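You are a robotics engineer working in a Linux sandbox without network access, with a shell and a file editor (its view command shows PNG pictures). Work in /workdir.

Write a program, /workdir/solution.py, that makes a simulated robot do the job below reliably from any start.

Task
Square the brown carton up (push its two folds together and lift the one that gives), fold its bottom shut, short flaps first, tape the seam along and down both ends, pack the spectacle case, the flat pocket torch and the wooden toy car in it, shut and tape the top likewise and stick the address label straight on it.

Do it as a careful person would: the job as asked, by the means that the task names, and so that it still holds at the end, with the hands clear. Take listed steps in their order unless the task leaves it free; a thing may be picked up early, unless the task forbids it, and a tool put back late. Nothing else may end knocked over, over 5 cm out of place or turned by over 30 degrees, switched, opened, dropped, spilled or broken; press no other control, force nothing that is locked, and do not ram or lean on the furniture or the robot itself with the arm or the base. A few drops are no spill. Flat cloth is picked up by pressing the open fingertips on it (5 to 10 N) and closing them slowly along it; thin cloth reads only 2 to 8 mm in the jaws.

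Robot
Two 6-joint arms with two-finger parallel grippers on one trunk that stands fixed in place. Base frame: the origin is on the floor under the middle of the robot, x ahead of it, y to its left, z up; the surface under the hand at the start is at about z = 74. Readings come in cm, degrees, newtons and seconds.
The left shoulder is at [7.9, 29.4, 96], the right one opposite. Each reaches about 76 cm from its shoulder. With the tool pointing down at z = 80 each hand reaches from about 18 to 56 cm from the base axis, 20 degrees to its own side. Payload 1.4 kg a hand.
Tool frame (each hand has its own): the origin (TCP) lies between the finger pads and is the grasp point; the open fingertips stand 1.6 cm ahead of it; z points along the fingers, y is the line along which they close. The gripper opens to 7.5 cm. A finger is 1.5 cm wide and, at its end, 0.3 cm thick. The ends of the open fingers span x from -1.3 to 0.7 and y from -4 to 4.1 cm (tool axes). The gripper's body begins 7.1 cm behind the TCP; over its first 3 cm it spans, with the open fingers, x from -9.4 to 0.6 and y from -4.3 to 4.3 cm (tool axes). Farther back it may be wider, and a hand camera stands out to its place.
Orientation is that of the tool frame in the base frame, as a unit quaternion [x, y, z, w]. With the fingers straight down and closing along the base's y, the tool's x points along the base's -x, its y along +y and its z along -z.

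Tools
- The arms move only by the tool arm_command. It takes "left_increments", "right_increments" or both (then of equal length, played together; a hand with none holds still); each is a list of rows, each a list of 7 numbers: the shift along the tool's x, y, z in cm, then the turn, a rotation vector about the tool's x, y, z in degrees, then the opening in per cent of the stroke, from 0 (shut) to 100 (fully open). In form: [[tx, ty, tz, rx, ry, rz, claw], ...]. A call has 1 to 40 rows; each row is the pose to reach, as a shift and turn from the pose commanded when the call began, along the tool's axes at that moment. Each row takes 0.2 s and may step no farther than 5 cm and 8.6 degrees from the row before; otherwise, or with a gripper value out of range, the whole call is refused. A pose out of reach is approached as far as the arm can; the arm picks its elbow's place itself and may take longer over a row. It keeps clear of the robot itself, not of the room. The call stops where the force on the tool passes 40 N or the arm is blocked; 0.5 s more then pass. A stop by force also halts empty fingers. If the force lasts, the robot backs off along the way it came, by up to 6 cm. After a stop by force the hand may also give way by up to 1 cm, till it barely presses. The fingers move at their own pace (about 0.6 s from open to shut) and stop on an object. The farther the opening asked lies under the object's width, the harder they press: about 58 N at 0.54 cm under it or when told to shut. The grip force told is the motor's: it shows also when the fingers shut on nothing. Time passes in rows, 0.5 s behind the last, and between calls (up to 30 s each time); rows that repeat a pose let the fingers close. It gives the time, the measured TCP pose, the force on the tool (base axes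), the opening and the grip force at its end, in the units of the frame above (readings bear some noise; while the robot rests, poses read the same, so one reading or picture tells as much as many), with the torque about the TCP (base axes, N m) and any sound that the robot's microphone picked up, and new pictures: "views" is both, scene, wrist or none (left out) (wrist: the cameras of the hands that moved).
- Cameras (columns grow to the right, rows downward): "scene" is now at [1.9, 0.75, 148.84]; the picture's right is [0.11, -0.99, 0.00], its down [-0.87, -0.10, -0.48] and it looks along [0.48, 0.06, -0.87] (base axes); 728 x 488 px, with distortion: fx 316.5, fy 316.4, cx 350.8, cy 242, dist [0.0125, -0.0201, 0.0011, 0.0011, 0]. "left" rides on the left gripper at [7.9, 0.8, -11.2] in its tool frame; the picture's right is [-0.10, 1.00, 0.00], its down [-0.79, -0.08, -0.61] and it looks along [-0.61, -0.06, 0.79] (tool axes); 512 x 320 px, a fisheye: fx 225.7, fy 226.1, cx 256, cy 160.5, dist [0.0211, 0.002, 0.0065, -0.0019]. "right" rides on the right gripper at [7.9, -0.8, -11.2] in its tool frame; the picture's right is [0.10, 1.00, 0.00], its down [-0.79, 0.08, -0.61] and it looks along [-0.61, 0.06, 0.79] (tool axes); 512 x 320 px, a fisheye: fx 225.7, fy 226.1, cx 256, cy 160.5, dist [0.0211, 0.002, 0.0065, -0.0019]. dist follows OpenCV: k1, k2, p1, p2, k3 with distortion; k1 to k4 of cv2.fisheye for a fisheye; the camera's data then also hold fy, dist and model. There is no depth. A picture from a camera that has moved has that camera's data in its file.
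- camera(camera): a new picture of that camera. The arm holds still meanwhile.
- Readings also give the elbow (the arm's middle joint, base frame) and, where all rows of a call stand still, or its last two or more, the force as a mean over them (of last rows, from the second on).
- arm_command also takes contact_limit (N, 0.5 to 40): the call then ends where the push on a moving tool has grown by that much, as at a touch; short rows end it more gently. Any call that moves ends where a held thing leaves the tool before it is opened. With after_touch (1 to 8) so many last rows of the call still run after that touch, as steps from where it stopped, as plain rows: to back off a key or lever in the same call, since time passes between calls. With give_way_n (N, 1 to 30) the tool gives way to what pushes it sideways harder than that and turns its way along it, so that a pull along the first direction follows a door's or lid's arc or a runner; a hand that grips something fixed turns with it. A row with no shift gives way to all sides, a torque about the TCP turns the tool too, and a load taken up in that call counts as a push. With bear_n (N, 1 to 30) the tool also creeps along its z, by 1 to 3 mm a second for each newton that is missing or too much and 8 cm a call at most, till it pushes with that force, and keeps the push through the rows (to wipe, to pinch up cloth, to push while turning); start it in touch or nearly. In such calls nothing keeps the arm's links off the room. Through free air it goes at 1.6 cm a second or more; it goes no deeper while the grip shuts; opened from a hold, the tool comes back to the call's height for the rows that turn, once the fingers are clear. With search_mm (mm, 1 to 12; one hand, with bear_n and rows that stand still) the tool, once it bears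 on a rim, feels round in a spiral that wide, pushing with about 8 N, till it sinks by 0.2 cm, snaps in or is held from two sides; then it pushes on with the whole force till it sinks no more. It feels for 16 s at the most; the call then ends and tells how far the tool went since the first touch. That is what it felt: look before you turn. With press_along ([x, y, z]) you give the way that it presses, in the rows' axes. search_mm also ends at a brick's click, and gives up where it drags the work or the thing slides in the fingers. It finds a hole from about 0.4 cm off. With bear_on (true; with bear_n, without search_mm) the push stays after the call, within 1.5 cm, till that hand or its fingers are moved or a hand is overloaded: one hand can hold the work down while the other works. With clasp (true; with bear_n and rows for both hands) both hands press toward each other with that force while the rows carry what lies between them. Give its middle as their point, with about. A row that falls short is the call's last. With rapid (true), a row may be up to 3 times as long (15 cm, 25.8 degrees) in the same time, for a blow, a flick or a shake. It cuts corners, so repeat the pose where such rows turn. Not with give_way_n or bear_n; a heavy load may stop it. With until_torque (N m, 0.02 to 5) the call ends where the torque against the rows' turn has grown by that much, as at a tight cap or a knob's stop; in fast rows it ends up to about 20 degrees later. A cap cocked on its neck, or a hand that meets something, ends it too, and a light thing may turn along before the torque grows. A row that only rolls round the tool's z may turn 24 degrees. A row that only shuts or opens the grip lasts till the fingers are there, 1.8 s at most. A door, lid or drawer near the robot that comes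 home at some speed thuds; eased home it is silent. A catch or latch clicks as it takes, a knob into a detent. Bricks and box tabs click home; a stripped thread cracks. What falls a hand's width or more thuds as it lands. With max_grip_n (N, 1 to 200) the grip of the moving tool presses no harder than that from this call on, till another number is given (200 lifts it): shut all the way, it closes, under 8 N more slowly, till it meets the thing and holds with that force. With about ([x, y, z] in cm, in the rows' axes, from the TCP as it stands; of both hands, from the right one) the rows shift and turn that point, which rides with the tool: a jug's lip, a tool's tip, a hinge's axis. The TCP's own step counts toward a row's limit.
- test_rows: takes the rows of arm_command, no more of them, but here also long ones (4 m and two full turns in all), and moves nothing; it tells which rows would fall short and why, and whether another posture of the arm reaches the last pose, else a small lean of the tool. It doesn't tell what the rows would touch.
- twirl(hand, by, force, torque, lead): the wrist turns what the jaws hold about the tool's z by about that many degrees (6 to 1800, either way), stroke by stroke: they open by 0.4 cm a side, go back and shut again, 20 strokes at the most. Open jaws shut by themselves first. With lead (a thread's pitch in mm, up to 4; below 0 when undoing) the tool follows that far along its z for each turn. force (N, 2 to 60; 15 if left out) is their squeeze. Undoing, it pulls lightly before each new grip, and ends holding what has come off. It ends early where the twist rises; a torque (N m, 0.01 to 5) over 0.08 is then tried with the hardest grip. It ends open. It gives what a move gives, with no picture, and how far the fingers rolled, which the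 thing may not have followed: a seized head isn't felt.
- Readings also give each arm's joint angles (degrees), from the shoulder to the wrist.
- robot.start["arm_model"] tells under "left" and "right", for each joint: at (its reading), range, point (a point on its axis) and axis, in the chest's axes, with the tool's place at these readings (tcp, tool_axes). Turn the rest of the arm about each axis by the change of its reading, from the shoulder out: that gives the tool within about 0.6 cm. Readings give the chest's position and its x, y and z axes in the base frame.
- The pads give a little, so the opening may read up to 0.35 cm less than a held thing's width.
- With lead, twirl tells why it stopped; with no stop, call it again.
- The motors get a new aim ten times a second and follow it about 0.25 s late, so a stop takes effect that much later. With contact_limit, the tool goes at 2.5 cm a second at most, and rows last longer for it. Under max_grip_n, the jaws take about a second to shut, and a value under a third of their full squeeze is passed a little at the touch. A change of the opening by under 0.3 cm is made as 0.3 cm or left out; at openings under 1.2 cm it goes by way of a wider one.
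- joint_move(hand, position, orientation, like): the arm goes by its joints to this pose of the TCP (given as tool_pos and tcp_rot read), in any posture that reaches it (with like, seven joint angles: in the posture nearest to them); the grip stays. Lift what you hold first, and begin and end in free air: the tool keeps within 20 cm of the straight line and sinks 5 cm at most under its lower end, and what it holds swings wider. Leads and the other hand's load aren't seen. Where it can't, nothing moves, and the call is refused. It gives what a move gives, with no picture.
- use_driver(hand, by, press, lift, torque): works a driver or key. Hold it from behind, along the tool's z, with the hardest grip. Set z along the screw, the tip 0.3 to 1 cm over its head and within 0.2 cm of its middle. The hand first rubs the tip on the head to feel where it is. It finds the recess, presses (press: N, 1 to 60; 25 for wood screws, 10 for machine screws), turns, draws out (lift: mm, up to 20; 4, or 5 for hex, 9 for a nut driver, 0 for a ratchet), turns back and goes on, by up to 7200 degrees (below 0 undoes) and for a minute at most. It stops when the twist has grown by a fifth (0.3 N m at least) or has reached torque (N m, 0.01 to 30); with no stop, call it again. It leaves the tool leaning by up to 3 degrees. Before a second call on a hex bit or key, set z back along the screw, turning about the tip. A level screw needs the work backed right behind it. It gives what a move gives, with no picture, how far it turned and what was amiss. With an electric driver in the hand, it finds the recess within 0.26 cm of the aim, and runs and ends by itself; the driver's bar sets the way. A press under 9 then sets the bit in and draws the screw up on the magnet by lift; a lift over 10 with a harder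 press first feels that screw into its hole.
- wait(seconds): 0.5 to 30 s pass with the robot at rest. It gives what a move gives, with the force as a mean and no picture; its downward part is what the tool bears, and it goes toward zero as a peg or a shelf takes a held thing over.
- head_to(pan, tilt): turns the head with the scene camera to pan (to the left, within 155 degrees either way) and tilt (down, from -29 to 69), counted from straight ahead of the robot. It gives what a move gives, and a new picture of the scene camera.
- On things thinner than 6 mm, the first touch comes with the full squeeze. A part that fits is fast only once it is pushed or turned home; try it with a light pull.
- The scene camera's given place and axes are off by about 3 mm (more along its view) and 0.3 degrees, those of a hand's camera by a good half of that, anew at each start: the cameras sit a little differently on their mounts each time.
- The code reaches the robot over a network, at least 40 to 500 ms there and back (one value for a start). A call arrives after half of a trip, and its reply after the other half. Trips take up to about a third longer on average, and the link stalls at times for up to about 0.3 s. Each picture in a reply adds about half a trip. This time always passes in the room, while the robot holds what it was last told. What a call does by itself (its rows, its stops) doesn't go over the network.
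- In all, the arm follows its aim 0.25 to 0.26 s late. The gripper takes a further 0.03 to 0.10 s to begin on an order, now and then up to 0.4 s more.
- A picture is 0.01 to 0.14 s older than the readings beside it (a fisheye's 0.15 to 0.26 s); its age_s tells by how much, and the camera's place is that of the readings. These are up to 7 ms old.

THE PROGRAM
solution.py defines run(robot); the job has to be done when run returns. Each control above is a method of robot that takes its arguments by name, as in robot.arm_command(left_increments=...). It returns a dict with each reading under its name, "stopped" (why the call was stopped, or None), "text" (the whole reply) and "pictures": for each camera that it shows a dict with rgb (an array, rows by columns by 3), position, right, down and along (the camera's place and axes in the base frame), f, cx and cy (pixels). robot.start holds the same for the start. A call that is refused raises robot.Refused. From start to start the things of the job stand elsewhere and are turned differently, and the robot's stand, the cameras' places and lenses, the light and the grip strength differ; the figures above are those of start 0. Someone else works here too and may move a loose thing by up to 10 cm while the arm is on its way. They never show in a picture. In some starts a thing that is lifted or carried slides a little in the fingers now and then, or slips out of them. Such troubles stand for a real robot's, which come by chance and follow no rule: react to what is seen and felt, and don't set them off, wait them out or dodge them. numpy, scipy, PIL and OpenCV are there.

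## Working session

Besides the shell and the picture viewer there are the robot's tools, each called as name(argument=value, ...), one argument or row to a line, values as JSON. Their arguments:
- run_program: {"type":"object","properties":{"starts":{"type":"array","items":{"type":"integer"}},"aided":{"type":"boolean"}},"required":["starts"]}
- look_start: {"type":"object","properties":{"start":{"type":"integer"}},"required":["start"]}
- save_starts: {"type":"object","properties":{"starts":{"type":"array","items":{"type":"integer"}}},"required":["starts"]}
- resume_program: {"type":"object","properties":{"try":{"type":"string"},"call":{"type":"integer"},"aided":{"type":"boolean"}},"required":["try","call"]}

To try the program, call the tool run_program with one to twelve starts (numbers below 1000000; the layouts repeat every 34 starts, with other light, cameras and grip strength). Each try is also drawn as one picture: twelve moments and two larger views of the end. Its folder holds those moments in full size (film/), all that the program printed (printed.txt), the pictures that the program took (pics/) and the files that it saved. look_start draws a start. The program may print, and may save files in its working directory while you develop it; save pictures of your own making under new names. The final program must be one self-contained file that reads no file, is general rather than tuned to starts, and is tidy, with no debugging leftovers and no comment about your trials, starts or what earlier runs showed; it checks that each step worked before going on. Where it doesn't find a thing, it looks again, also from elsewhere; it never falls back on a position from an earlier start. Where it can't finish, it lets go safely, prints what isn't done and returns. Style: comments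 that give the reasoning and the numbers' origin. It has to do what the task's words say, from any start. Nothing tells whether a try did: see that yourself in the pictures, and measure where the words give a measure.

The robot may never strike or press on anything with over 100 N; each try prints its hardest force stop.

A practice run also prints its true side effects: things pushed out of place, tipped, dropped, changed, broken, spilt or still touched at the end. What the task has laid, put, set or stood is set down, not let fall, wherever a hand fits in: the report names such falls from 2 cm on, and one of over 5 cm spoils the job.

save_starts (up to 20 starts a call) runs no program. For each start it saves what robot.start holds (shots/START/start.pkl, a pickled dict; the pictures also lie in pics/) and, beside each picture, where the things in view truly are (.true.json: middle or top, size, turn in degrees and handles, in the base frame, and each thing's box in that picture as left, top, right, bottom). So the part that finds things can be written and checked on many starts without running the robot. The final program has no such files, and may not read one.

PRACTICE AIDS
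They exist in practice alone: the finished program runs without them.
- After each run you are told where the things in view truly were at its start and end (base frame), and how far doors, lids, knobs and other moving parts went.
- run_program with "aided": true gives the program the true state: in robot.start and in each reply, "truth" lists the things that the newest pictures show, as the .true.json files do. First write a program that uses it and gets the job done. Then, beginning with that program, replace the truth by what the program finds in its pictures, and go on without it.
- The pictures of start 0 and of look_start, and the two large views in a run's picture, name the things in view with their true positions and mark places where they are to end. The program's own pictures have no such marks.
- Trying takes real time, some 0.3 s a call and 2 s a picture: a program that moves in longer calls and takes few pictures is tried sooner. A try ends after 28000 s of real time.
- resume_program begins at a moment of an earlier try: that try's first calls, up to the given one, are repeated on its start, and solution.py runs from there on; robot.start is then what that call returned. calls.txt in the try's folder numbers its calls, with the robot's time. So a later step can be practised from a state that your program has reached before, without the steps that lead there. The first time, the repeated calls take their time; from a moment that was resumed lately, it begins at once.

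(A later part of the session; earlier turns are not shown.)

```bash
cd /workdir && cat src/arms.py
```

```text
# ---------------------------------------------------------------- moving
class Failed(Exception):
    """A step did not work and the job cannot go on."""


class Stopped(Failed):
    """A move ended early: the hand met something, or lost what it held."""


class Missed(Failed):
    """A thing was not where the hand went for it."""


def differ(A, B, shift, turn):
    """Whether two poses are more than so many centimetres or degrees apart."""
    return max(np.divide(gap(A, B), (shift, turn))) > 1


def other(hand):
    return HANDS[hand == "left"]


def tip_at(p, R):
    """The tool pose that has the finger ends at p."""
    return pose(p - R @ TIP, R)


def pointing(p, pitch, azimuth, roll=0):
    """Finger ends at p, pointing down by pitch. With no roll the jaws are level and the camera is below."""
    z = heading(azimuth) * cos(pitch) - Z * sin(pitch)
    return tip_at(p, frame(z, y=heading(azimuth + 90)) @ rot(Z, roll))


def drawn_back(T, by):
    return T @ pose([0, 0, -by])


def steps(A, B, step, turn):
    d, a = gap(A, B)
    return max(1, int(np.ceil(max(d / step, a / turn) - 1e-6)))


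Plan = namedtuple("Plan", "score choice way")


def strictly(free):
    """A lack of room counts fourfold where the robot itself would stop short."""
    return min(free, 4 * free)


def feasible(plan, what, least=-1.0):
    """The balls round the hand are generous, so a plan may cut into them a little."""
    if plan.score < least:
        raise Failed("found no way to " + what)
    return plan


class Arms:
    """Turns poses in the base frame into rows, and keeps track of what was commanded."""

    def __init__(self, robot):
        self.robot, self.heard = robot, []
        self.note(robot.start)
        self.aim = {h: self.at(h) for h in HANDS}
        self.opening = {h: self.width(h) for h in HANDS}
        self.load = {h: np.zeros((0, 4)) for h in HANDS}  # balls round a held thing, in the tool frame
        self.blocks = {}
        self.missed = []  # poses in which the jaws have just failed to get hold
        self.random = np.random.default_rng(0)

    def note(self, reply):
        if "left_tool_pos" in reply:
            self.now = reply
        self.heard += reply.get("text", "").partition("heard:")[2].split("\n")[0].replace(",", " ").split()
        return reply

    def call(self, name, **args):
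        return self.note(getattr(self.robot, name)(**args))

    def at(self, hand):
        return pose(self.now[hand + "_tool_pos"], Rot.from_quat(self.now[hand + "_tcp_rot"]).as_matrix())

    def tip(self, hand):
        return apply(self.at(hand), TIP)

    def width(self, hand):
        return self.now[hand + "_grip_width"]

    def force(self, hand):
        return vec(*self.now[hand + "_ft_force"])

    def play(self, paths, **options):
        """One row for each pose."""
        count = max(map(len, paths.values()))
        paths = {h: p + p[-1:] * (count - len(p)) for h, p in paths.items()}
        for i in range(0, count, 40):
            for h, path in paths.items():
                moves = [inv(self.aim[h]) @ T for T in path[i:i + 40]]
                claw = float(np.clip(self.opening[h] / 0.075, 0, 100))
                options[h + "_increments"] = [[*M[:3, 3].tolist(), *rotvec(M[:3, :3]).tolist(), claw] for M in moves]
            reply = self.call("arm_command", **options)
            for h, path in paths.items():
                short = reply["stopped"] or h + " hand out of reach" in reply["text"]
                self.aim[h] = self.at(h) if short else path[i:i + 40][-1]
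            if reply["stopped"]:
                raise Stopped("a move was stopped: %s" % reply["stopped"])

    def glide(self, left=(), right=(), step=2.5, turn=7, hold=0, **options):
        """Straight moves through the given poses, both hands in step."""
        ways = {h: list(w) for h, w in zip(HANDS, (left, right)) if len(w)}
        paths, last = {h: [] for h in ways}, dict(self.aim)
        for i in range(max(map(len, ways.values()))):
            goals = {h: w[min(i, len(w) - 1)] for h, w in ways.items()}
            n = max(steps(last[h], T, step, turn) for h, T in goals.items())
            for h, T in goals.items():
                paths[h] += [blend(last[h], T, (k + 1) / n) for k in range(n)]
            last = goals
        self.play({h: p + p[-1:] * hold for h, p in paths.items()}, **options)

    def move(self, hand, *way, **options):
        self.glide(**{hand: way}, **options)

    def jaws(self, hand, opening, **options):
        self.opening[hand] = opening
        self.play({hand: [self.aim[hand]] * 3}, **options)

    def ahead(self, hand, T):
        """The command that brings the hand to T if it lags as it does now."""
        return T @ inv(self.at(hand)) @ self.aim[hand]

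    def settle(self, goals, within=0.25, axes=(1, 1, 1), turn=False):
        """Makes up for the soft joints' lag till the readings are at the goals. Gives the lag by hand."""
        if turn:
            self.glide(**{h: [self.ahead(h, T)] for h, T in goals.items()})
        for _ in range(2):
            errors = {h: (T[:3, 3] - self.at(h)[:3, 3]) * axes for h, T in goals.items()}
            if max(np.linalg.norm(e) for e in errors.values()) < within:
                break
            self.glide(**{h: [shifted(self.aim[h], np.clip(e, -1.5, 1.5))] for h, e in errors.items()})
        return {h: self.aim[h][:3, 3] - T[:3, 3] for h, T in goals.items()}

    def feel(self, hands, way, force=5.0, step=0.3, farthest=3.0):
        """Edges the hands on till each meets something. Gives where their finger ends then read.

        The hands must have come that way already, so that the joints' friction is in the first reading. Steps are
        short since an upright hand is as stiff as 30 N a centimetre.
        """
        before = {h: self.force(h) @ way for h in hands}
        going = list(hands)
        for _ in range(int(farthest / step)):
            self.glide(**{h: [shifted(self.aim[h], step * way)] for h in going})
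            going = [h for h in going if before[h] - self.force(h) @ way < force]
            if not going:
                break
        return {h: self.tip(h) for h in hands}

    def body(self, hand):
        """Balls round an arm where it is now."""
        return self.shape(hand, solve(hand, self.at(hand))[0])

    def shape(self, hand, q, opening=None):
        """Balls round an arm and what it holds."""
        b = balls(hand, q, self.opening[hand] if opening is None else opening)
        load = self.load[hand]
        if len(load):
            b = np.vstack([np.column_stack([apply(chain(hand, q)[0], load[:, :3]), load[:, 3]]), b])
        return b

    def shapes(self, hand, way, opening=None):
        return [self.shape(hand, solve(hand, T)[0], w) for T, w in zip(way, np.broadcast_to(opening, len(way)))]

    def clearance(self, hand, q, mate=None, skip=()):
        b = self.shape(hand, q)
        blocks = [k for name, ks in self.blocks.items() if name not in skip for k in ks]
        free = min(room(b, blocks), (b[:, 2] - b[:, 3]).min() - TABLE, own_room(hand, b))
        return free if mate is None else min(free, between(b, mate))

    def route(self, hand, goal, keep=3.0):
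        """Joint angles along a free way to a pose: straight if possible, else by two random trees."""
        mate = self.body(other(hand))
        ends = [np.clip(solve(hand, T)[0], Q_LO + 0.5, Q_HI - 0.5) for T in (self.aim[hand], goal)]
        tight = [self.clearance(hand, q, mate) for q in ends]
        places = [chain(hand, q)[0][:3, 3] for q in ends]

        def free(q):
            # Less room has to do close to an end that has less itself.
            p = chain(hand, q)[0][:3, 3]
            need = min([keep] + [c - 0.9 / keep + 0.15 * np.linalg.norm(p - e) for c, e in zip(tight, places)])
            return self.clearance(hand, q, mate) > need

        def joined(a, b):
            n = int(np.abs((b - a) * vec(1, 1, 0.8, 0.5, 0.5, 0.4)).max() / 2) + 1
            return all(free(a + (b - a) * k / n) for k in sorted(range(1, n + 1), key=lambda k: -(k & -k)))

        if joined(*ends):
            return ends
        trees = [[(q, None)] for q in ends]
        for tree, T in zip(trees, (self.aim[hand], goal)):
            # From a tight spot, the way out is mostly upward or backward.
            for q, margin in (solve(hand, shifted(drawn_back(T, back), up * Z)) for back in (0, 6) for up in (5, 14)):
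                if margin > 0 and joined(tree[0][0], q):
                    tree.append((q, tree[0]))
        lo = np.maximum(np.minimum(*ends) - 50, vec(-100, -60, -70, -80, -75, -112))
        hi = np.minimum(np.maximum(*ends) + 50, vec(100, 80, 80, 84, 75, 112))
        for k in range(1200):
            mine, theirs = trees[k % 2], trees[1 - k % 2]
            target = theirs[k // 2][0] if k < 2 * len(theirs) and k < 10 else self.random.uniform(lo, hi)
            near = min(mine, key=lambda node: np.linalg.norm(node[0] - target))
            q = near[0] + (target - near[0]) * min(1, 35 / np.linalg.norm(target - near[0]))
            if not joined(near[0], q):
                continue
            mine.append((q, near))
            meet = min(theirs, key=lambda node: np.linalg.norm(node[0] - q))
            if joined(q, meet[0]):
                halves = [[], []]
                for half, node in zip(halves, (mine[-1], meet) if k % 2 == 0 else (meet, mine[-1])):
                    while node:
                        half.append(node[0])
                        node = node[1]
                way = halves[0][::-1] + halves[1]
                for _ in range(40):
                    i, j = sorted(self.random.choice(len(way) - 1, 2))
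                    a, b = (way[n] + (way[n + 1] - way[n]) * self.random.uniform() for n in (i, j))
                    if i < j and joined(a, b):
                        way[i + 1:j + 1] = [a, b]
                return way
        if keep > 1:
            return self.route(hand, goal, keep / 2)
        raise Failed("found no free way for the %s arm" % hand)

    def travel(self, hand, goal, step=4.0, turn=8.0):
        """A move through free air, round whatever is known to stand there."""
        for _ in range(3):
            self.play({hand: self.rows_to(hand, goal, step, turn)})
            # No friction or load drags a hand this far: the robot has cut a move short, and its aim is not the one noted here.
            if not differ(self.at(hand), goal, *((4.5, 13) if len(self.load[hand]) else (1.1, 5))):
                return
            self.aim[hand] = self.at(hand)
        raise Failed("the %s arm does not get through" % hand)

    def rows_to(self, hand, goal, step, turn):
        way = self.route(hand, goal)
        fine = [chain(hand, a + (b - a) * t)[0] for a, b in zip(way, way[1:])
                for t in np.linspace(0, 1, int(np.abs(b - a).max() * 1.5) + 2)[1:]][:-1] + [goal]
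        path, last = [], self.aim[hand]
        for T, after in zip(fine, fine[1:] + [None]):
            if after is None or steps(last, after, step, turn) > 1:
                n = steps(last, T, step, turn)
                path += [blend(last, T, (k + 1) / n) for k in range(n)]
                last = T
        return path

    def rate(self, hand, way, opening=None, skip=(), work=None, mates=None, floor=-99.0):
        """The least room along a way, in cm; 5 degrees to a joint's limit count as 1 cm.

        For each pose, opening may give the jaws' width, work the blocks that the finger ends work on,
        and mates the other arm's balls.
        """
        blocks = [k for name, ks in self.blocks.items() if name not in skip for k in ks]
        solved, held = [], len(self.load[hand])
        worst = 99.0 if all(differ(T, bad, 1.5, 10) for T in way for bad in self.missed) else -0.5
        for T in way:
            q, margin = solve(hand, T)
            worst = min(worst, strictly(margin / 5))
            if worst <= floor:
                return worst
            solved.append(q)
        for i, (q, width) in enumerate(zip(solved, np.broadcast_to(opening, len(way)))):
            b = self.shape(hand, q, width)
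            # The finger ends are meant to touch; what lies behind them may come close, if it must.
            rest = np.delete(b[held:], FINGER_ENDS, 0)
            near = min(room(rest, work[i] if work else ()), (rest[:, 2] - rest[:, 3]).min() - TABLE)
            worst = min(worst, room(b, blocks), strictly(own_room(hand, b)), 2.5 * near)
            if mates:
                worst = min(worst, strictly(between(b, mates[i])))
            if worst <= floor:
                break
        return worst

    def choose(self, hand, make, choices, cost=None, enough=3.0, **rating):
        """Of the ways that make() gives for the choices (if any), the one with the most room, less its cost."""
        best = Plan(-99.0, None, None)
        priced = [(cost(*choice) if cost else 0, choice) for choice in itertools.product(*choices)]
        for price, choice in sorted(priced, key=lambda entry: entry[0]):
            way = make(*choice) if enough - price > best.score else None
            if way:
                score = min(enough, self.rate(hand, way, floor=best.score + price, **rating)) - price
                if score > best.score:
                    best = Plan(score, choice, way)
        return best

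    def choose_both(self, make, choices, **options):
        """Ways that the two hands can go at the same time; choices and ways are given by hand."""
        alone = {h: self.choose(h, partial(make, h), choices, **options) for h in HANDS}
        best = Plan(-99.0, None, None)
        if min(plan.score for plan in alone.values()) <= best.score:
            return best
        for first in HANDS:
            score, choice, way = alone[first]
            second = other(first)
            mates = self.shapes(first, way, options.get("opening"))
            mate = self.choose(second, partial(make, second), choices, mates=mates, **options)
            if min(score, mate.score) > best.score:
                best = Plan(min(score, mate.score), {first: choice, second: mate.choice}, {first: way, second: mate.way})
            if best.score >= min(plan.score for plan in alone.values()):
                break
        return best
```

```bash
cd /workdir && cat src/steps3.py
```

```text
# ---------------------------------------------------------------- forming the carton
# Angle of the short walls and the squeeze (N) at it, which falls as the walls get a lever. Past 100 degrees a wall
# would meet the left hand.
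SQUEEZE = [(2, 24), (4, 24), (7, 23), (15, 16), (22, 12), (35, 8), (50, 6), (70, 4), (90, 4), (102, 4)]
SPRUNG = 45  # about where the walls spring back to
OUTWARD = {"left": -1, "right": 1}


def on_its_side(flat, shear):
    """The flat carton with its short walls raised, on the long wall that was under."""
    right = flat[:3, 0]
    T = pose(flat[:3, 3] + (cos(shear) - 1) * WIDTH / 2 * right, frame(cross(right, Z), x=right))
    return Carton(T, shear).resting()


def at_fold(hand, flat, slope, angle=2, force=0.0, outside=0.0, height=0.7):
    """The closed finger ends against a fold, pressing toward the other one. The right fold rises with the angle.

    The hand's slope is its tilt away from the carton, its lean toward the robot, a half turn or none, and how much nearer
    to the robot than the fold's middle it is. A leaning hand rolls, so that the lowest corner of its finger ends leads.
    """
    tilt, lean, roll, nearer = slope
    out = OUTWARD[hand] * flat[:3, 0]
    middle = flat[:3, 3] - nearer * flat[:3, 1] + height * Z
    p = middle + ((LENGTH + WIDTH) / 2 + outside) * out
    push = -force * cos(angle / 2) * out
    if hand == "right":
        p = p + WIDTH * (out * (cos(angle) - cos(2)) + Z * (sin(angle) - sin(2)))
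        push = force * unit(middle - (LENGTH + WIDTH) / 2 * out - p)
    else:
        p = p + np.clip(angle - 50, 0, 40) / 80 * Z
        tilt += max(0, angle - 100 + 0.75 * (90 - 2 * tilt)) * 0.4
    R = frame(-Z * cos(tilt) - out * sin(tilt), x=-flat[:3, 1]) @ rot(Z, roll + OUTWARD[hand] * min(lean, 20))
    return loaded(hand, tip_at(p, rot(flat[:3, 0], lean) @ R), (push, p))


def folds_plan(job, stages, skip=()):
    """Slopes with which both hands can follow the carton through stages of its flat place, the angle and the force.

    If they only slide it, the hands may stand more upright, and they may be at the flaps' edges too.
    """
    def way(hand, tilt, lean, roll, nearer):
        slope = tilt, lean, roll, nearer
        if not (lean and roll) and all(solve(hand, at_fold(hand, flat, slope, *stage))[1] > 2 for flat, *stage in stages):
            return (come_down(at_fold(hand, stages[0][0], slope, outside=2.8))
                    + [at_fold(hand, flat, slope, angle) for flat, angle, _ in stages])

    def cost(tilt, lean, roll, nearer):
        return 0.04 * abs(tilt - tilts[0]) + 0.015 * lean + 0.3 * nearer / places[-1]

    tilts, places = ((28, 20, 36), (0, 3)) if stages[-1][1] > 2 else ((15, 25, 35), (0, 5, 10))
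    best = Plan(-99.0, None, None)
    for nearer in places:
        if best.score < 0.8:
            plan = job.choose_both(way, [tilts, range(0, 51, 10), (0, 180), [nearer]], opening=0, enough=2.0, cost=cost,
                                   skip=["carton", *skip])
            best = max(best, plan, key=lambda entry: entry.score)
    return best


def feel_table(job, plan):
    """Brings the finger ends down beside the folds and gives the height that they read on the table."""
    flat = job.places["carton"]
    for hand in HANDS:
        job.opening[hand] = 0
        job.travel(hand, shifted(plan.way[hand][0], Z))
    sight = job.look()
    if not job.review(sight) or not job.find("carton", sight) or differ(job.places["carton"], flat, 1.2, 4):
        raise Missed("something has moved")
    job.put("carton", flat)
    job.glide(**{h: [job.ahead(h, shifted(plan.way[h][1], 1.1 * Z))] for h in HANDS}, step=1)
    return {h: tip[2] - TABLE for h, tip in job.feel(HANDS, -Z).items()}


class Squeeze:
    """Both hands on the folds of the flat carton.

    Pushed at its outer corners the carton is at dead centre, and only a push at the creases between the two layers opens
    it. These lie 0.35 and 0.9 cm over the table. So the hands' height is put right again and again as the wrists bend.
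    """

    def __init__(self, job, plan, heights):
        self.job, self.slopes, self.flat, self.angle = job, plan.choice, job.places["carton"], 2
        felt = feel_table(job, plan)
        # A leaning hand that drags on the table digs in, so the hands keep above it till they have met the folds.
        job.glide(**{h: [shifted(job.aim[h], Z)] for h in HANDS})
        self.height = {h: felt[h] + max(above, 0.45) for h, above in zip(HANDS, heights)}
        self.outside, self.lift = dict.fromkeys(HANDS, 2.2), dict.fromkeys(HANDS, 0.3)
        self.level(0)
        self.level(0)
        # The command for a push lies higher than the fold, so the hands must touch before they push.
        for outside in np.arange(0.4, -2.5, -0.45):
            self.outside = dict.fromkeys(HANDS, outside)
            self.follow([(2, 0)], step=0.7)
            if self.slack() < -1.1:
                self.outside = {h: outside + self.behind(h) for h in HANDS}
                self.height = {h: felt[h] + above for h, above in zip(HANDS, heights)}
                return
        raise Stopped("the fingers do not meet the folds")

    def unloaded(self, hand):
        return apply(at_fold(hand, self.flat, self.slopes[hand], self.angle, 0, self.outside[hand], self.height[hand]), TIP)

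    def behind(self, hand):
        return OUTWARD[hand] * self.flat[:3, 0] @ (self.job.tip(hand) - self.unloaded(hand))

    def slack(self):
        """How much nearer to each other the finger ends are than they should be."""
        return -sum(map(self.behind, HANDS))

    def follow(self, stages, **options):
        # Each newton bends the hand down by 0.013 cm more than it reads.
        self.job.glide(**{h: [at_fold(h, self.flat, self.slopes[h], angle, force, self.outside[h],
                                      self.height[h] + self.lift[h] + 0.013 * force) for angle, force in stages]
                          for h in HANDS}, **options)
        self.angle = stages[-1][0]

    def level(self, force):
        self.follow([(self.angle, force)], step=0.7)
        for h in HANDS:
            self.lift[h] += np.clip(self.unloaded(h)[2] + 0.013 * force - self.job.tip(h)[2], -0.4, 0.4)

    def hold(self, force):
        self.level(force)
        if self.slack() > 1 + force / 12:
            raise Stopped("a finger has slid over its fold")

    def carry(self, goal, force, up):
        """Takes the carton to another place, so far above the table."""
        self.height = {h: z + up for h, z in self.height.items()}
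        for self.flat in [self.flat] * (up > 0) + slide_way(self.flat, goal):
            self.job.put("carton", self.flat)
            self.hold(force)
        self.height = {h: z - up for h, z in self.height.items()}


def leave_folds(job, flat):
    job.glide(**{h: [shifted(job.aim[h], out * OUTWARD[h] * flat[:3, 0] + up * (Z - 0.3 * X)) for out, up in ((3, 1.5), (3, 7))]
                 for h in HANDS})


def slide_way(flat, goal, count=0):
    return [blend(flat, goal, t) for t in np.linspace(0, 1, count or 1 + steps(flat, goal, 2.5, 5))]


def sliding(flat, goal):
    return [(place, 2, 5) for place in slide_way(flat, goal, 4)]


def opening(flat, goal):
    return ([(flat, *SQUEEZE[0])] + [(place, *SQUEEZE[3]) for place in slide_way(flat, goal, 3)]
            + [(goal, *stage) for stage in SQUEEZE[6::3]] + [(goal, 80, 4), (goal, SPRUNG, 0)])


def slide_carton(job, goal):
    """Slides the flat carton between the finger ends, which just clear the table."""
    plan = feasible(folds_plan(job, sliding(job.places["carton"], goal)), "slide the carton", -2.5)
    squeeze = Squeeze(job, plan, (0.35, 0.6))
    squeeze.carry(goal, 3.5, 0)
    squeeze.level(0)


def open_carton(job, goal, height, harder):
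    """Squeezes the two folds together and lifts the right one on its arc. Once the folds have opened a little they are
    grooves that hold the finger ends, and the carton can be carried by them to where it is wanted next."""
    flat = job.places["carton"]
    squeeze = Squeeze(job, feasible(folds_plan(job, opening(flat, goal)), "reach the carton's folds", -2.5), (0.15, height))
    stages = [(angle, min(31, force * harder)) for angle, force in SQUEEZE]
    for share in (0.3, 0.55, 0.8, 1):
        squeeze.hold(share * stages[0][1])
    squeeze.follow(stages[:4], step=1)
    if differ(flat, goal, 1, 3):
        squeeze.carry(goal, stages[3][1], 1.0)
    squeeze.follow(stages[3:7], step=1)
    # At 50 degrees, a carton that has come up flat keeps the hands 3.7 cm farther apart.
    if squeeze.slack() < -1.5:
        return squeeze.follow([(35, 6), (20, 6), (7, 6), (2, 5), (2, 0)], step=1)
    squeeze.follow(SQUEEZE[7:], step=1)
    job.call("wait", seconds=8)
    squeeze.follow([(90, 3), (70, 2), (55, 1), (SPRUNG, 0)], step=1.5)


def choose_places(job):
    """Where to leave the opened carton for standing it up, and whether to slide it there before opening it.

    The nearer it has to lie to the robot, the more it must be turned to the left hand, which takes it by a flap.
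    The loose things are taken to be away, and the room that all this takes is reserved.
    """
    flat, fixed = job.places["carton"], job.others("carton", *LOOSE)
    places = [lying(x, y, yaw) for x, y, yaw in itertools.product(range(35, 51, 3), range(-34, -5, 4), range(-130, -69, 10))
              if yaw < -100 + 4 * (x - 39)]
    places = [T for T in places if room(filled(KINDS["carton"].blocks(T)), fixed) > 1.5]
    best_for_the_hand = lying(48, -20, -85), lying(41, -30, -120)
    places.sort(key=lambda T: min((0.6 * vec(*gap(T, flat)) + gap(T, good)) @ vec(1, 0.3) for good in best_for_the_hand))
    best = (-99, None)
    for goal in [flat] + places:
        cartons = carton_way(job, on_its_side(goal, SPRUNG), LOOSE)
        stand = stand_plan(job, cartons, LOOSE)
        for slide in (False, True)[:1 + (goal is not flat)]:
            score, ways = stand.score + 0.5, [("left", stand.way)]
            for stages in [opening(goal, goal), sliding(flat, goal)] if slide else [opening(flat, goal)]:
                if score > best[0]:
                    plan = folds_plan(job, stages, LOOSE)
                    score, ways = min(score, plan.score + 1 - 0.6 * slide), ways + list((plan.way or {}).items())
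            if score > best[0]:
                best = (score, goal, slide, cartons, ways)
            if best[0] > 0.8:
                break
        if best[0] > 0.8:
            break
    if best[1] is None:
        raise Failed("found no place to open the carton")
    _, goal, slide, cartons, ways = best
    swept = [KINDS["carton"].blocks(T) for T in slide_way(flat, goal)] + [carton.blocks() for carton in cartons]
    job.reserve(np.vstack([*map(filled, swept), *(b for hand, way in ways for b in job.shapes(hand, way, 0))]))
    return goal, slide


def square_up(job):
    """From try to try, the right hand meets its fold at another height and the squeeze gets harder."""
    tries = [(0.9, 1), (1.1, 1.15), (0.75, 1.3), (1.0, 1.3), (1.25, 1.3), (0.6, 1.3), (0.9, 1.3)]
    planned_for = None
    for _ in range(16):
        if planned_for is None or differ(job.places["carton"], planned_for, 1, 3):
            planned_for, (goal, slide) = job.places["carton"], choose_places(job)
        if make_room(job):
            continue
        try:
            if slide:
                slide_carton(job, goal)
            elif tries:
                open_carton(job, goal, *tries.pop(0))
            else:
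                break
        except Missed:
            job.search("carton", *LOOSE)
            continue
        except Stopped:
            pass
        flat = job.places["carton"]
        leave_folds(job, flat)
        if job.see_carton(on_its_side(flat, 25), shear=23) and job.carton.shear > 18:
            return job.reserve()
        job.put("carton", flat)
        job.search("carton")
    raise Failed("the carton did not open")


def see_again(job, shear=0):
    if not job.see_carton(job.carton, shear):
        raise Failed("lost sight of the carton")
    return job.carton


def still_there(job, shear=0):
    before = job.carton
    return not differ(see_again(job, shear).T, before.T, 1.5, 5)


def again_if_missed(step):
    """Repeats a step if the carton turns out to be elsewhere before the hand has done anything to it."""
    def repeated(job, *args):
        for _ in range(4):
            try:
                return step(job, *args)
            except Missed:
                pass
        return step(job, *args)
    return repeated


def arrive(job, hand, opening, T, shear=0):
    job.opening[hand] = opening
    job.travel(hand, T)
    if not still_there(job, shear):
        raise Missed("the carton does not stay in place")


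def grasp_flap(job, hand, opening, way, shear=0):
    arrive(job, hand, opening, way[0], shear)
    job.move(hand, *[job.ahead(hand, T) for T in way[1:]], step=1.5)
    job.jaws(hand, 0)
    if not CARD / 3 < job.width(hand) < 1:
        job.missed.append(way[-1])
        job.jaws(hand, opening)
        job.move(hand, *way[-2::-1])
        see_again(job, shear)
        raise Missed("cannot get hold of a flap")
    job.missed.clear()


def pinch(along, slant, flip, reach=5.8):
    """The hand on a flap, in the flap's frame. With a slant of 90 it comes along the crease."""
    return pose([along, 0, reach], frame(vec(sin(slant), 0, -cos(slant)), y=flip * Y))


def at_bench(job, carton, shear):
    """The carton on the bench. However it is sheared, its far wall is in the same place."""
    carton = carton.but(T=job.bench, shear=shear)
    return carton.moved((job.bench[:3, 1] - carton.across) * WIDTH / 2).resting()


def carton_way(job, start, skip=()):
    """Poses of the carton from lying to standing on the bench, on the way that keeps farthest from other things."""
    goal = at_bench(job, start, start.shear)
    yaw = wrap(bearing(goal.seam) - bearing(start.seam))
    upright = pose(start.middle, goal.moved(yaw=-yaw).T[:3, :3])

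    def way(lift, late_shift, late_turn):
        found = []
        for t in np.linspace(0, 1, 9):
            carton = start.but(T=blend(start.T, upright, min(1, 1.15 * t)))
            carton = carton.moved((goal.middle - start.middle) * t ** late_shift, yaw * t ** late_turn)
            found.append(carton.resting(lift * min(1, 5 * t, 4 * (1 - t))))
        return found

    best = (-99, None)
    for choice in itertools.product((3, 5.5), (0.6, 1, 2), (0.6, 1, 2)):
        cartons = way(*choice)
        free = room(np.vstack([filled(c.blocks()) for c in cartons[1:-1]]), job.others("carton", *skip) + TRUNK)
        best = max(best, (free, cartons), key=lambda entry: entry[0])
        if free > 1.5:
            break
    return best[1]


def stand_plan(job, cartons, skip=()):
    """The flap bends outward as far as the hand must point down to take it, and keeps a third of that bend.

    The lower finger keeps a centimetre more from the short flap beside it: rising under that, it would shear the tube flat.
    """
    start = cartons[0]

    def way(bend, along, slant, reach):
        grip = pinch(along, slant, -1, reach)
        held = [c.hinge(1, -bend * max(0.35, 1 - i / 3)) @ grip for i, c in enumerate(cartons)]
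        level = pose((start.hinge(1, 0) @ grip)[:3, 3], held[0][:3, :3])
        return [shifted(level, (10.8 - reach) * start.axis), level, held[0]] + held

    beside = [Block(start.hinge(2) @ pose(FLAP / 2 * Z), (WIDTH, CARD + 2, FLAP + 2))]
    work = [start.blocks() + beside] * 2 + [start.blocks(held=1) + beside] * 2 + [c.blocks(held=1) for c in cartons[1:]]
    return job.choose("left", way, [range(5, 36, 10), range(1, 8), range(-75, -29, 5), (6.2, 7)], work=work,
                      opening=[OPEN, OPEN, 4] + [1] * len(cartons), skip=["carton", *skip], enough=2.0,
                      cost=lambda bend, along, slant, reach: 0.02 * bend + 0.08 * max(0, bend - 25) + 0.03 * along + reach - 6.2)


@again_if_missed
def stand_up(job):
    """Takes the lying carton by its upper long flap and stands it on the bench. The left hand keeps hold."""
    cartons = carton_way(job, job.carton)
    plan = feasible(stand_plan(job, cartons), "stand the carton up", -3)
    grasp_flap(job, "left", OPEN, plan.way[:3], 6 * (job.carton.lower is not None))
    job.move("left", *plan.way[4:], step=1.5, turn=4, hold=1)
    # If the pinch is nearer to the flap's edge than meant, the hand now bears on the carton.
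    job.move("left", shifted(job.aim["left"], max(0, (job.at("left") - job.aim["left"])[2, 3]) * Z))
    job.put_carton(cartons[-1].folded(1, -0.35 * plan.choice[0]))


def off_flap(job, hand, k):
    """Opens a pinch and leaves over the flap's edge."""
    job.jaws(hand, 3.5)
    job.move(hand, shifted(job.aim[hand], 5.5 * job.carton.hinge(k)[:3, 2]))


SPREAD = -38  # a long flap that is bent out so far springs back to about -17 degrees


@again_if_missed
def take_near_flap(job, cartons=(), mates=None):
    """The right hand takes the near long flap from above, with a grip that it can keep through these poses of the
    carton. It keeps to the right half, since the left hand will work at the other end."""
    cartons = [job.carton] * 2 + [job.carton.folded(3, SPREAD), *cartons]

    def way(*choice):
        held = [c.hinge(3) @ pinch(*choice) for c in cartons]
        return [shifted(held[0], 5 * Z)] + held[1:]

    plan = feasible(job.choose("right", way, [(4, 6, 8), range(-75, 46, 15), (1, -1)], skip=["carton"], enough=2.0,
                               opening=[OPEN] * 2 + [2] * (len(cartons) - 2), work=[c.blocks() for c in cartons],
                               mates=mates and mates[:1] * 3 + mates,
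                               cost=lambda along, slant, flip: 0.1 * (8 - along) + 0.01 * abs(slant + 15)), "take the near flap")
    grasp_flap(job, "right", OPEN, plan.way[:2])
    return pinch(*plan.choice)


def steer(job, hand):
    """Slides the held carton back to the bench: each pinch turns it by the few degrees that the hand is off."""
    seen = see_again(job)
    goal = at_bench(job, seen, seen.shear)
    job.move(hand, goal.T @ inv(seen.T) @ job.aim[hand], step=1, turn=3)
    job.put_carton(goal)


def set_square(job):
    """Shears the tube to square by its two long flaps: as far past it as it goes first, since the creases keep only two
    thirds of a bend."""
    job.carton = job.carton.but(shear=job.carton.shear + 10)
    carton, flaps = see_again(job, 20), {"left": 1, "right": 3}
    if differ(carton.T, at_bench(job, carton, carton.shear).T, 2, 6):
        steer(job, "left")
        carton = see_again(job, 10)

    def stages(*shears):
        return [at_bench(job, carton, shear).moved(0.6 * Z - 5 * max(0, -cos(shear)) * job.bench[:3, 0]) for shear in shears]

    def follow(cartons, **options):
        job.glide(**{h: [c.hinge(k) @ grips[h] for c in cartons] for h, k in flaps.items()}, step=1, **options)

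    grips, check = {"left": inv(carton.hinge(1)) @ job.aim["left"]}, [carton] + stages(carton.shear, 90, 133)
    grips["right"] = take_near_flap(job, check, job.shapes("left", [c.hinge(1) @ grips["left"] for c in check]))
    follow(stages(*np.linspace(carton.shear, 133, 9)))
    job.call("wait", seconds=10)
    square = at_bench(job, carton, 90).folded(1, 0)
    follow(stages(*range(120, 89, -10)) + [square], hold=2)
    job.put_carton(square)
    for hand, k in flaps.items():
        off_flap(job, hand, k)
    job.park("left")
    see_again(job, 10)
```

```bash
cd /workdir && cat src/steps1.py src/steps2.py
```

```text
# ---------------------------------------------------------------- keeping track
# Both arms turned out to the sides, and head poses (pan, tilt). From the first, the whole table shows.
PARKED = {hand: chain(hand, vec(yaw, -5, 5, 80, 0, 0))[0] for hand, yaw in zip(HANDS, (82, -82))}
HEAD_POSES = [(-12, 58), (20, 55), (-40, 55), (-12, 40)]
OPEN = 7.5
LOOSE = [*GOODS, "tape gun"]


class Job(Arms):
    """The arms, and what is known about the things on the table."""

    def __init__(self, robot):
        super().__init__(robot)
        self.places, self.colours, self.head = {}, {}, None
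        self.outline = self.carton = self.bench = self.gun_home = self.gun_spot = None
        self.reserved = np.zeros((0, 4))  # balls round what the coming moves will sweep over

    def put(self, name, T):
        self.places[name], self.blocks[name] = T, KINDS[name].blocks(T)

    def remove(self, name):
        self.places.pop(name, None)
        self.blocks.pop(name, None)

    def put_carton(self, carton):
        self.remove("carton")
        self.carton, self.blocks["carton"] = carton, carton.hull()

    def reserve(self, spheres=np.zeros((0, 4))):
        self.reserved = spheres[spheres[:, 2] - spheres[:, 3] < TABLE + 8]

    def others(self, *names):
        return [block for name, blocks in self.blocks.items() if name not in names for block in blocks]

    def inside_edge(self, points):
        """How far the points all are within the table's edge."""
        return min(cv2.pointPolygonTest(self.outline, (float(p[0]), float(p[1])), True) for p in points)

    def park(self, *hands):
        for hand in hands:
            if gap(self.aim[hand], PARKED[hand])[0] > 1:
                self.travel(hand, PARKED[hand])

    def look(self, camera="scene", head=HEAD_POSES[0]):
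        if camera == "scene" and head != self.head:
            reply, self.head = self.call("head_to", pan=head[0], tilt=head[1]), head
        else:
            reply = self.call("camera", camera=camera)
        pic = reply["pictures"][camera]
        colour = table_colour(pic["rgb"])
        if colour is not None:
            self.colours[camera] = colour
        if not self.colours:
            raise Failed("cannot see the table")
        colour = self.colours.get(camera, next(iter(self.colours.values())))
        return Sight(pic, colour, self.at(camera)[:3, 3] if camera in HANDS else None)

    def find(self, name, sight):
        """Looks for a thing where no other one is known to be. Tells whether it showed."""
        known = self.places.get(name)
        if sight.fisheye:
            allowed = sight.draw([prism(known, circle(0, 0, 32), 0, 0)]) > 0
        else:
            allowed = grown(sight.draw([prism(pose(TABLE * Z), self.outline[:, 0], 0, 0)]), 3)
        solids = [solid for n, T in self.places.items() if n != name for solid in KINDS[n].solids(T)]
        if solids:
            allowed &= ~grown(sight.draw(solids), 3)
        T = KINDS[name].find(sight, allowed)
        if T is not None:
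            # The goods are the same from either end: keep the end that was meant.
            turn = 180 if name in GOODS and known is not None and T[:3, 0] @ known[:3, 0] < 0 else 0
            self.put(name, T @ pose(0 * Z, rot(Z, turn)))
        return T is not None

    def review(self, sight):
        """Finds again the things that have been moved, so that the table shows where they lay. True if none has."""
        outlines = {name: sight.draw(KINDS[name].solids(T)) > 0 for name, T in self.places.items() if name in LOOSE}
        moved = [name for name, outline in outlines.items() if (outline & sight.mask("table")).sum() > 0.4 * outline.sum()]
        for name in moved:
            self.find(name, sight)
        return not moved

    def search(self, *names):
        """Looks for things with the head, from pose to pose and with the free arms out of the way."""
        self.park(*[hand for hand in HANDS if not len(self.load[hand])])
        for head in HEAD_POSES:
            sight = self.look(head=head)
            if self.outline is None:
                self.outline = sight.table()
            names = [name for name in names if not self.find(name, sight)]
            if not names:
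                return
        raise Failed("cannot find the " + ", ".join(names))

    def see_carton(self, guess, shear=0, around=1.5):
        """Fits the carton's place on the table, and its shear within so many degrees. None if it doesn't fit."""
        def model(x, y, yaw, more=0):
            return guess.but(shear=guess.shear + more).moved(vec(x, y, 0), yaw).resting()

        for head in HEAD_POSES[:3]:
            sight = self.look(head=head)
            self.review(sight)
            hidden = sight.behind(np.vstack([self.body(hand) for hand in HANDS]), 0.7) & ~sight.mask("table")
            score = np.where(sight.mask("card", "tape"), 1.0, np.where(hidden | sight.mask("red", "blue", "lime"), 0.0, -1.0))
            shifts = np.linspace(-around, around, 2 * int(around / 2.5) + 1)
            shears = [(more,) for more in np.linspace(-shear, shear, 5)] if shear else [()]
            starts = [(x, y, 0, *more) for x in shifts for y in shifts for more in shears]
            found, share, against = sight.fit(score, lambda *p: model(*p).panels(), starts, (2, 2, 8, 10)[:len(starts[0])])
            drawn = sight.draw(model(*found).panels())
            known = [solid for name, T in self.places.items() for solid in KINDS[name].solids(T)]
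            beside = sight.mask("card") & grown(drawn, 20) & ~grown(drawn | sight.draw(known), 2)
            if TRACE: print("      fit %.2f %.2f %.3f" % (share, against, beside.sum() / drawn.sum()))
            if share > 0.4 and against < 0.08 and beside.sum() < 0.06 * drawn.sum():
                self.put_carton(model(*found))
                return self.carton
        return self.see_carton(guess, shear, 10) if around < 10 else None


def choose_bench(job):
    """Where the carton is to stand for folding and taping.

    By the joints' ranges, the right hand can draw the tape gun along a seam that heads -57 degrees through (46, -23)
    while the left one holds the flaps; nearer to the robot, the seam has to be farther right and more across.
    The place gives way to the table's edge, the feeder and the leaflet.
    """
    def place(nearer, aside, turn):
        return lying(46 - nearer, -23 - 0.4 * nearer + aside, -57 - 0.7 * nearer + turn)

    def worth(nearer, aside, turn):
        body = Block(place(nearer, aside, turn) @ pose(10 * Z), (LENGTH + 0.7, WIDTH + 0.7, 20))
        free = room(body.balls(), job.blocks["label"] + job.blocks["leaflet"])
        edge = job.inside_edge(corners(body))
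        return min(free, 6) + 2 * min(edge, 1) - 0.25 * abs(nearer) - 0.3 * abs(aside) - 0.2 * abs(turn)

    return place(*max(itertools.product(range(-3, 9), (-4, -2, 0, 2, 4), (-5, 0, 5)), key=lambda choice: worth(*choice)))


def bench_room(job):
    """The part of the table that the carton takes up at the bench, with room for shearing it and for the tape gun."""
    return Block(job.bench @ pose(-1.5 * X), (41, 23, 40))


# ---------------------------------------------------------------- loose things
HOVER = 4.5  # the finger ends then pass 2 cm over the tallest of the goods


def good_grip(end, lean, along=0.0, side=0.0):
    """The hand across a thing's width, leaning toward one end, with the finger ends 1.1 cm over the table."""
    R = rot(X, side) @ frame(vec(end * sin(lean), 0, -cos(lean)), x=-end * X)
    return pose([-end * along, 0, 1.1 + 1.6 * cos(lean) + 0.6 * sin(abs(lean)) + 2 * sin(abs(side))], R)


def gun_grip(lean, along, flip, side=0.0):
    """The hand on the gun's handle, leaning toward the roller. With flip -1 the camera is on the roller's side."""
    return pose([along, HANDLE_Y, -0.3 + sin(abs(side))], rot(X, side) @ frame(vec(sin(lean), 0, -cos(lean)), y=flip * Y))


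# Only with this grip, near the roll and with the camera forward, does the wrist reach all along the seam.
TAPING_GRIP = gun_grip(20, -19.5, -1)


def come_down(T):
    return [shifted(T, HOVER * Z), T]


def take(job, name, plan, widths, force):
    """Picks a thing up and gives the hand and its grip, which plan(place) chooses.

    The hand's own camera has the last word, as the thing may have been moved and the hand is not quite where it reads.
    """
    fresh = False
    for _ in range(6):
        place = job.places[name]
        hand, grip = plan(place)
        job.opening[hand] = OPEN
        job.travel(hand, come_down(place @ grip)[0])
        if not job.find(name, job.look(hand)) and not fresh:
            job.search(name)
            fresh = True
            continue
        fresh = False
        if differ(job.places[name] @ grip, place @ grip, 2.5, 15):
            continue
        over, goal = come_down(job.places[name] @ grip)
        job.settle({hand: over}, turn=True)
        job.move(hand, job.ahead(hand, goal), step=1.2)
        job.settle({hand: goal}, 0.4)
        job.jaws(hand, 0, max_grip_n=force)
        if widths[0] < job.width(hand) < widths[1]:
            job.remove(name)
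            job.load[hand] = filled(KINDS[name].blocks(inv(grip) @ pose(0 * Z)))
            return hand, grip
        let_go(job, hand)
    raise Failed("cannot get hold of the " + name)


def let_go(job, hand, opening=OPEN, rise=HOVER + 1):
    job.jaws(hand, opening, max_grip_n=200)
    job.load[hand] = job.load[hand][:0]
    job.move(hand, shifted(job.aim[hand], rise * Z))


def set_down(job, name, hand, grip, place):
    over, goal = come_down(place @ grip)
    job.travel(hand, over, step=3, turn=6)
    job.move(hand, shifted(goal, 1.2 * Z), step=1.5)
    job.move(hand, shifted(job.ahead(hand, goal), -0.1 * Z), step=0.6, hold=1)
    let_go(job, hand)
    job.put(name, place)
    job.park(hand)


def again_if_lost(step):
    """Repeats a step with a loose thing if that slipped out of the fingers, once it is found again."""
    def repeated(job, name, *args):
        for left in range(3, -1, -1):
            try:
                return step(job, name, *args)
            except Stopped as stop:
                holding = [hand for hand in HANDS if len(job.load[hand])]
                if not left or holding and "left the tool" not in str(stop):
                    raise
                for hand in holding:
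                    let_go(job, hand, rise=2)
                job.search(name)
    return repeated


def good_grips(job, name, place, hand, upright=False):
    """The grips with which a hand can take a good there, the best first, each with its score."""
    found = []
    choices = [(0, 6), [0], [0]] if upright else [(0, 15, 30, 42, 50), np.linspace(0, GOODS[name][1][0] / 2 - 2, 3), (0, -12, 12)]
    for end, lean, along, side in itertools.product((1, -1), *choices):
        grip, cost = good_grip(end, lean, along, side), 0.015 * lean + 0.3 * along + 0.08 * abs(side)
        score = min(2.0, job.rate(hand, come_down(place @ grip), OPEN, [name], floor=-3)) - cost
        if score > -4:
            found.append(Plan(score, hand, grip))
    return sorted(found, key=lambda plan: -plan.score)


def take_good(job, name, plan):
    width = GOODS[name][1][1]
    # The car's body is 1.7 cm narrower than its wheels.
    hand, grip = take(job, name, plan, (width - 2.3, width + 0.7), 35)
    job.move(hand, shifted(job.aim[hand], HOVER * Z), step=1.5)
    return hand, grip


def out_of_the_way(job, name, place):
    """How far a thing at this place is from the room that the work needs."""
    spheres = filled(KINDS[name].blocks(place))
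    free = room(spheres, [bench_room(job)])
    return min(free, apart(spheres, job.reserved) - 1) if len(job.reserved) and free > -9 else free


def lies_clear(job, name, place):
    """The gun's handle may jut out over the table's edge, for the gun rests on its roll."""
    blocks = KINDS[name].blocks(place)
    return job.inside_edge(corners(blocks[0])) > 1.5 and room(filled(blocks), job.others(name)) > 2


def moving_plan(job, name, wanted):
    """The hand, the grip and the nearest free spot that is wanted(place) for one of the goods."""
    start, best = job.places[name], Plan(-99.0, None, None)
    spots = [lying(*spot) for spot in itertools.product(range(22, 62, 3), range(-9, 52, 3), range(0, 360, 30))]
    suits = lru_cache(None)(lambda i: lies_clear(job, name, spots[i]) and wanted(spots[i]))
    for score, hand, grip in sorted((plan for hand in HANDS for plan in good_grips(job, name, start, hand)[:6]),
                                    key=lambda plan: -plan.score):
        if score > best.score + 0.5:
            plan = job.choose(hand, lambda i: solve(hand, spots[i] @ grip)[1] > 3 and suits(i) and come_down(spots[i] @ grip),
                              [range(len(spots))], cost=lambda i: 0.015 * math.dist(spots[i][:2, 3], start[:2, 3]),
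                              enough=2.0, opening=OPEN, skip=[name], mates=job.shapes(other(hand), [PARKED[other(hand)]] * 2))
            if min(score, plan.score) > best.score:
                best = Plan(min(score, plan.score), (hand, grip), spots[plan.choice[0]])
    return best


@again_if_lost
def move_good(job, name, wanted):
    """If something is moved meanwhile, the chosen spot may be taken, and the good goes back where it was."""
    spots = {}

    def plan(place):
        found = feasible(moving_plan(job, name, wanted), "move the " + name, -4)
        spots.update(old=place, new=found.way)
        job.park(other(found.choice[0]))
        return found.choice

    hand, grip = take_good(job, name, plan)
    job.travel(hand, come_down(spots["new"] @ grip)[0], step=3, turn=6)
    quiet = job.review(job.look())
    set_down(job, name, hand, grip, spots["new" if quiet else "old"])
    job.search(*[name] if quiet else [good for good in GOODS if good in job.places])


def gun_at(x, y, yaw):
    """The lying gun whose handle is gripped at (x, y)."""
    return lying(x, y, yaw) @ pose([19.5, -HANDLE_Y, GUN_HALF])


def take_gun(job, plan):
    def noted(place):
        job.gun_spot = place
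        return "right", plan(place)

    grip = take(job, "tape gun", noted, (1.6, 3.0), 200)[1]
    if job.gun_home is None:
        job.gun_home = job.gun_spot
    job.move("right", shifted(job.aim["right"], (HOVER + 1) * Z), step=1.5)
    return grip


@again_if_lost
def move_gun(job, name, goals):
    """Lays the gun at the first of the goals that the hand reaches well, with a grip that suits both places.

    Where the handle lies across the arm's reach, the hand has to lean sideways; the jaws then turn the gun with them.
    """
    plans = []

    def plan(place):
        def way(i, lean, along, flip, first, last):
            return come_down(place @ gun_grip(lean, along, flip, first)) + come_down(goals[i] @ gun_grip(lean, along, flip, last))

        def cost(i, lean, along, flip, first, last):
            return 0.1 * i + 0.01 * abs(lean - 20) - 0.15 * (along + 21) + 0.06 * (abs(first) + abs(last))

        choices = [range(len(goals)), range(-10, 51, 10), (-21, -24, -26), (1, -1), (0, -9, 9, -18, 18, -28), (0, -8, 8)]
        plans.append(feasible(job.choose("right", way, choices, cost, enough=1.5, opening=OPEN, skip=[name]), "move the tape gun", -2.5))
        return gun_grip(*plans[-1].choice[1:5])

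    take_gun(job, plan)
    i, lean, along, flip, _, last = plans[-1].choice
    set_down(job, name, "right", gun_grip(lean, along, flip, last), goals[i])


def gun_ready(job):
    """The spot nearest to the gun, out of the way, where it can be taken with the taping grip."""
    start = (job.places["tape gun"] @ TAPING_GRIP)[:2, 3]

    def way(*place):
        gun = gun_at(*place)
        good = solve("right", gun @ TAPING_GRIP)[1] > 4 and lies_clear(job, "tape gun", gun)
        good = good and out_of_the_way(job, "tape gun", gun) > 1.5
        return good and come_down(gun @ TAPING_GRIP) + come_down(gun @ gun_grip(30, -21, 1))

    return job.choose("right", way, [range(20, 50, 2), range(-78, -44, 2), range(-20, 91, 10)], enough=2.0, opening=OPEN,
                      cost=lambda x, y, yaw: 0.02 * math.dist((x, y), start) + 0.005 * abs(yaw), skip=["tape gun"])


def ready_gun(job):
    """Moves the gun out of the way and within reach of the taping grip, unless it lies so."""
    gun = job.places["tape gun"]
    if out_of_the_way(job, "tape gun", gun) < 0 or job.rate("right", come_down(gun @ TAPING_GRIP), OPEN, ["tape gun"]) < 0.6:
        spot = gun_at(*feasible(gun_ready(job), "lay the tape gun ready").choice)
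        move_gun(job, "tape gun", [spot])


def make_room(job):
    """Moves aside the loose things that are in the way. Tells whether there were any."""
    names = [name for name in LOOSE if name in job.places and out_of_the_way(job, name, job.places[name]) < 0]
    for name in sorted(names, key=lambda n: -job.places[n][1, 3]):
        if name in GOODS:
            move_good(job, name, lambda place: out_of_the_way(job, name, place) > 2.5)
        else:
            ready_gun(job)
    return bool(names)


def return_gun(job):
    """Lays the gun back where it was, or as near to that as the hand reaches."""
    home, middle = job.gun_home, apply(job.gun_home, GUN_MIDDLE)
    nearer = unit((BASE["right"] - middle) * vec(1, 1, 0))
    for tries, leeway in enumerate((2, 3.2, 3.6, 4.2)):
        job.search("tape gun")
        if not differ(job.places["tape gun"] @ pose(GUN_MIDDLE), home @ pose(GUN_MIDDLE), leeway, 5.5 * leeway):
            return
        if tries < 3:
            move_gun(job, "tape gun", [shifted(turned(home, Z, turn, middle), by * nearer)
                                       for by in (0, 1.2, 2.4) for turn in (0, -8, -16)])
    raise Failed("the tape gun is not back in its place")
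```

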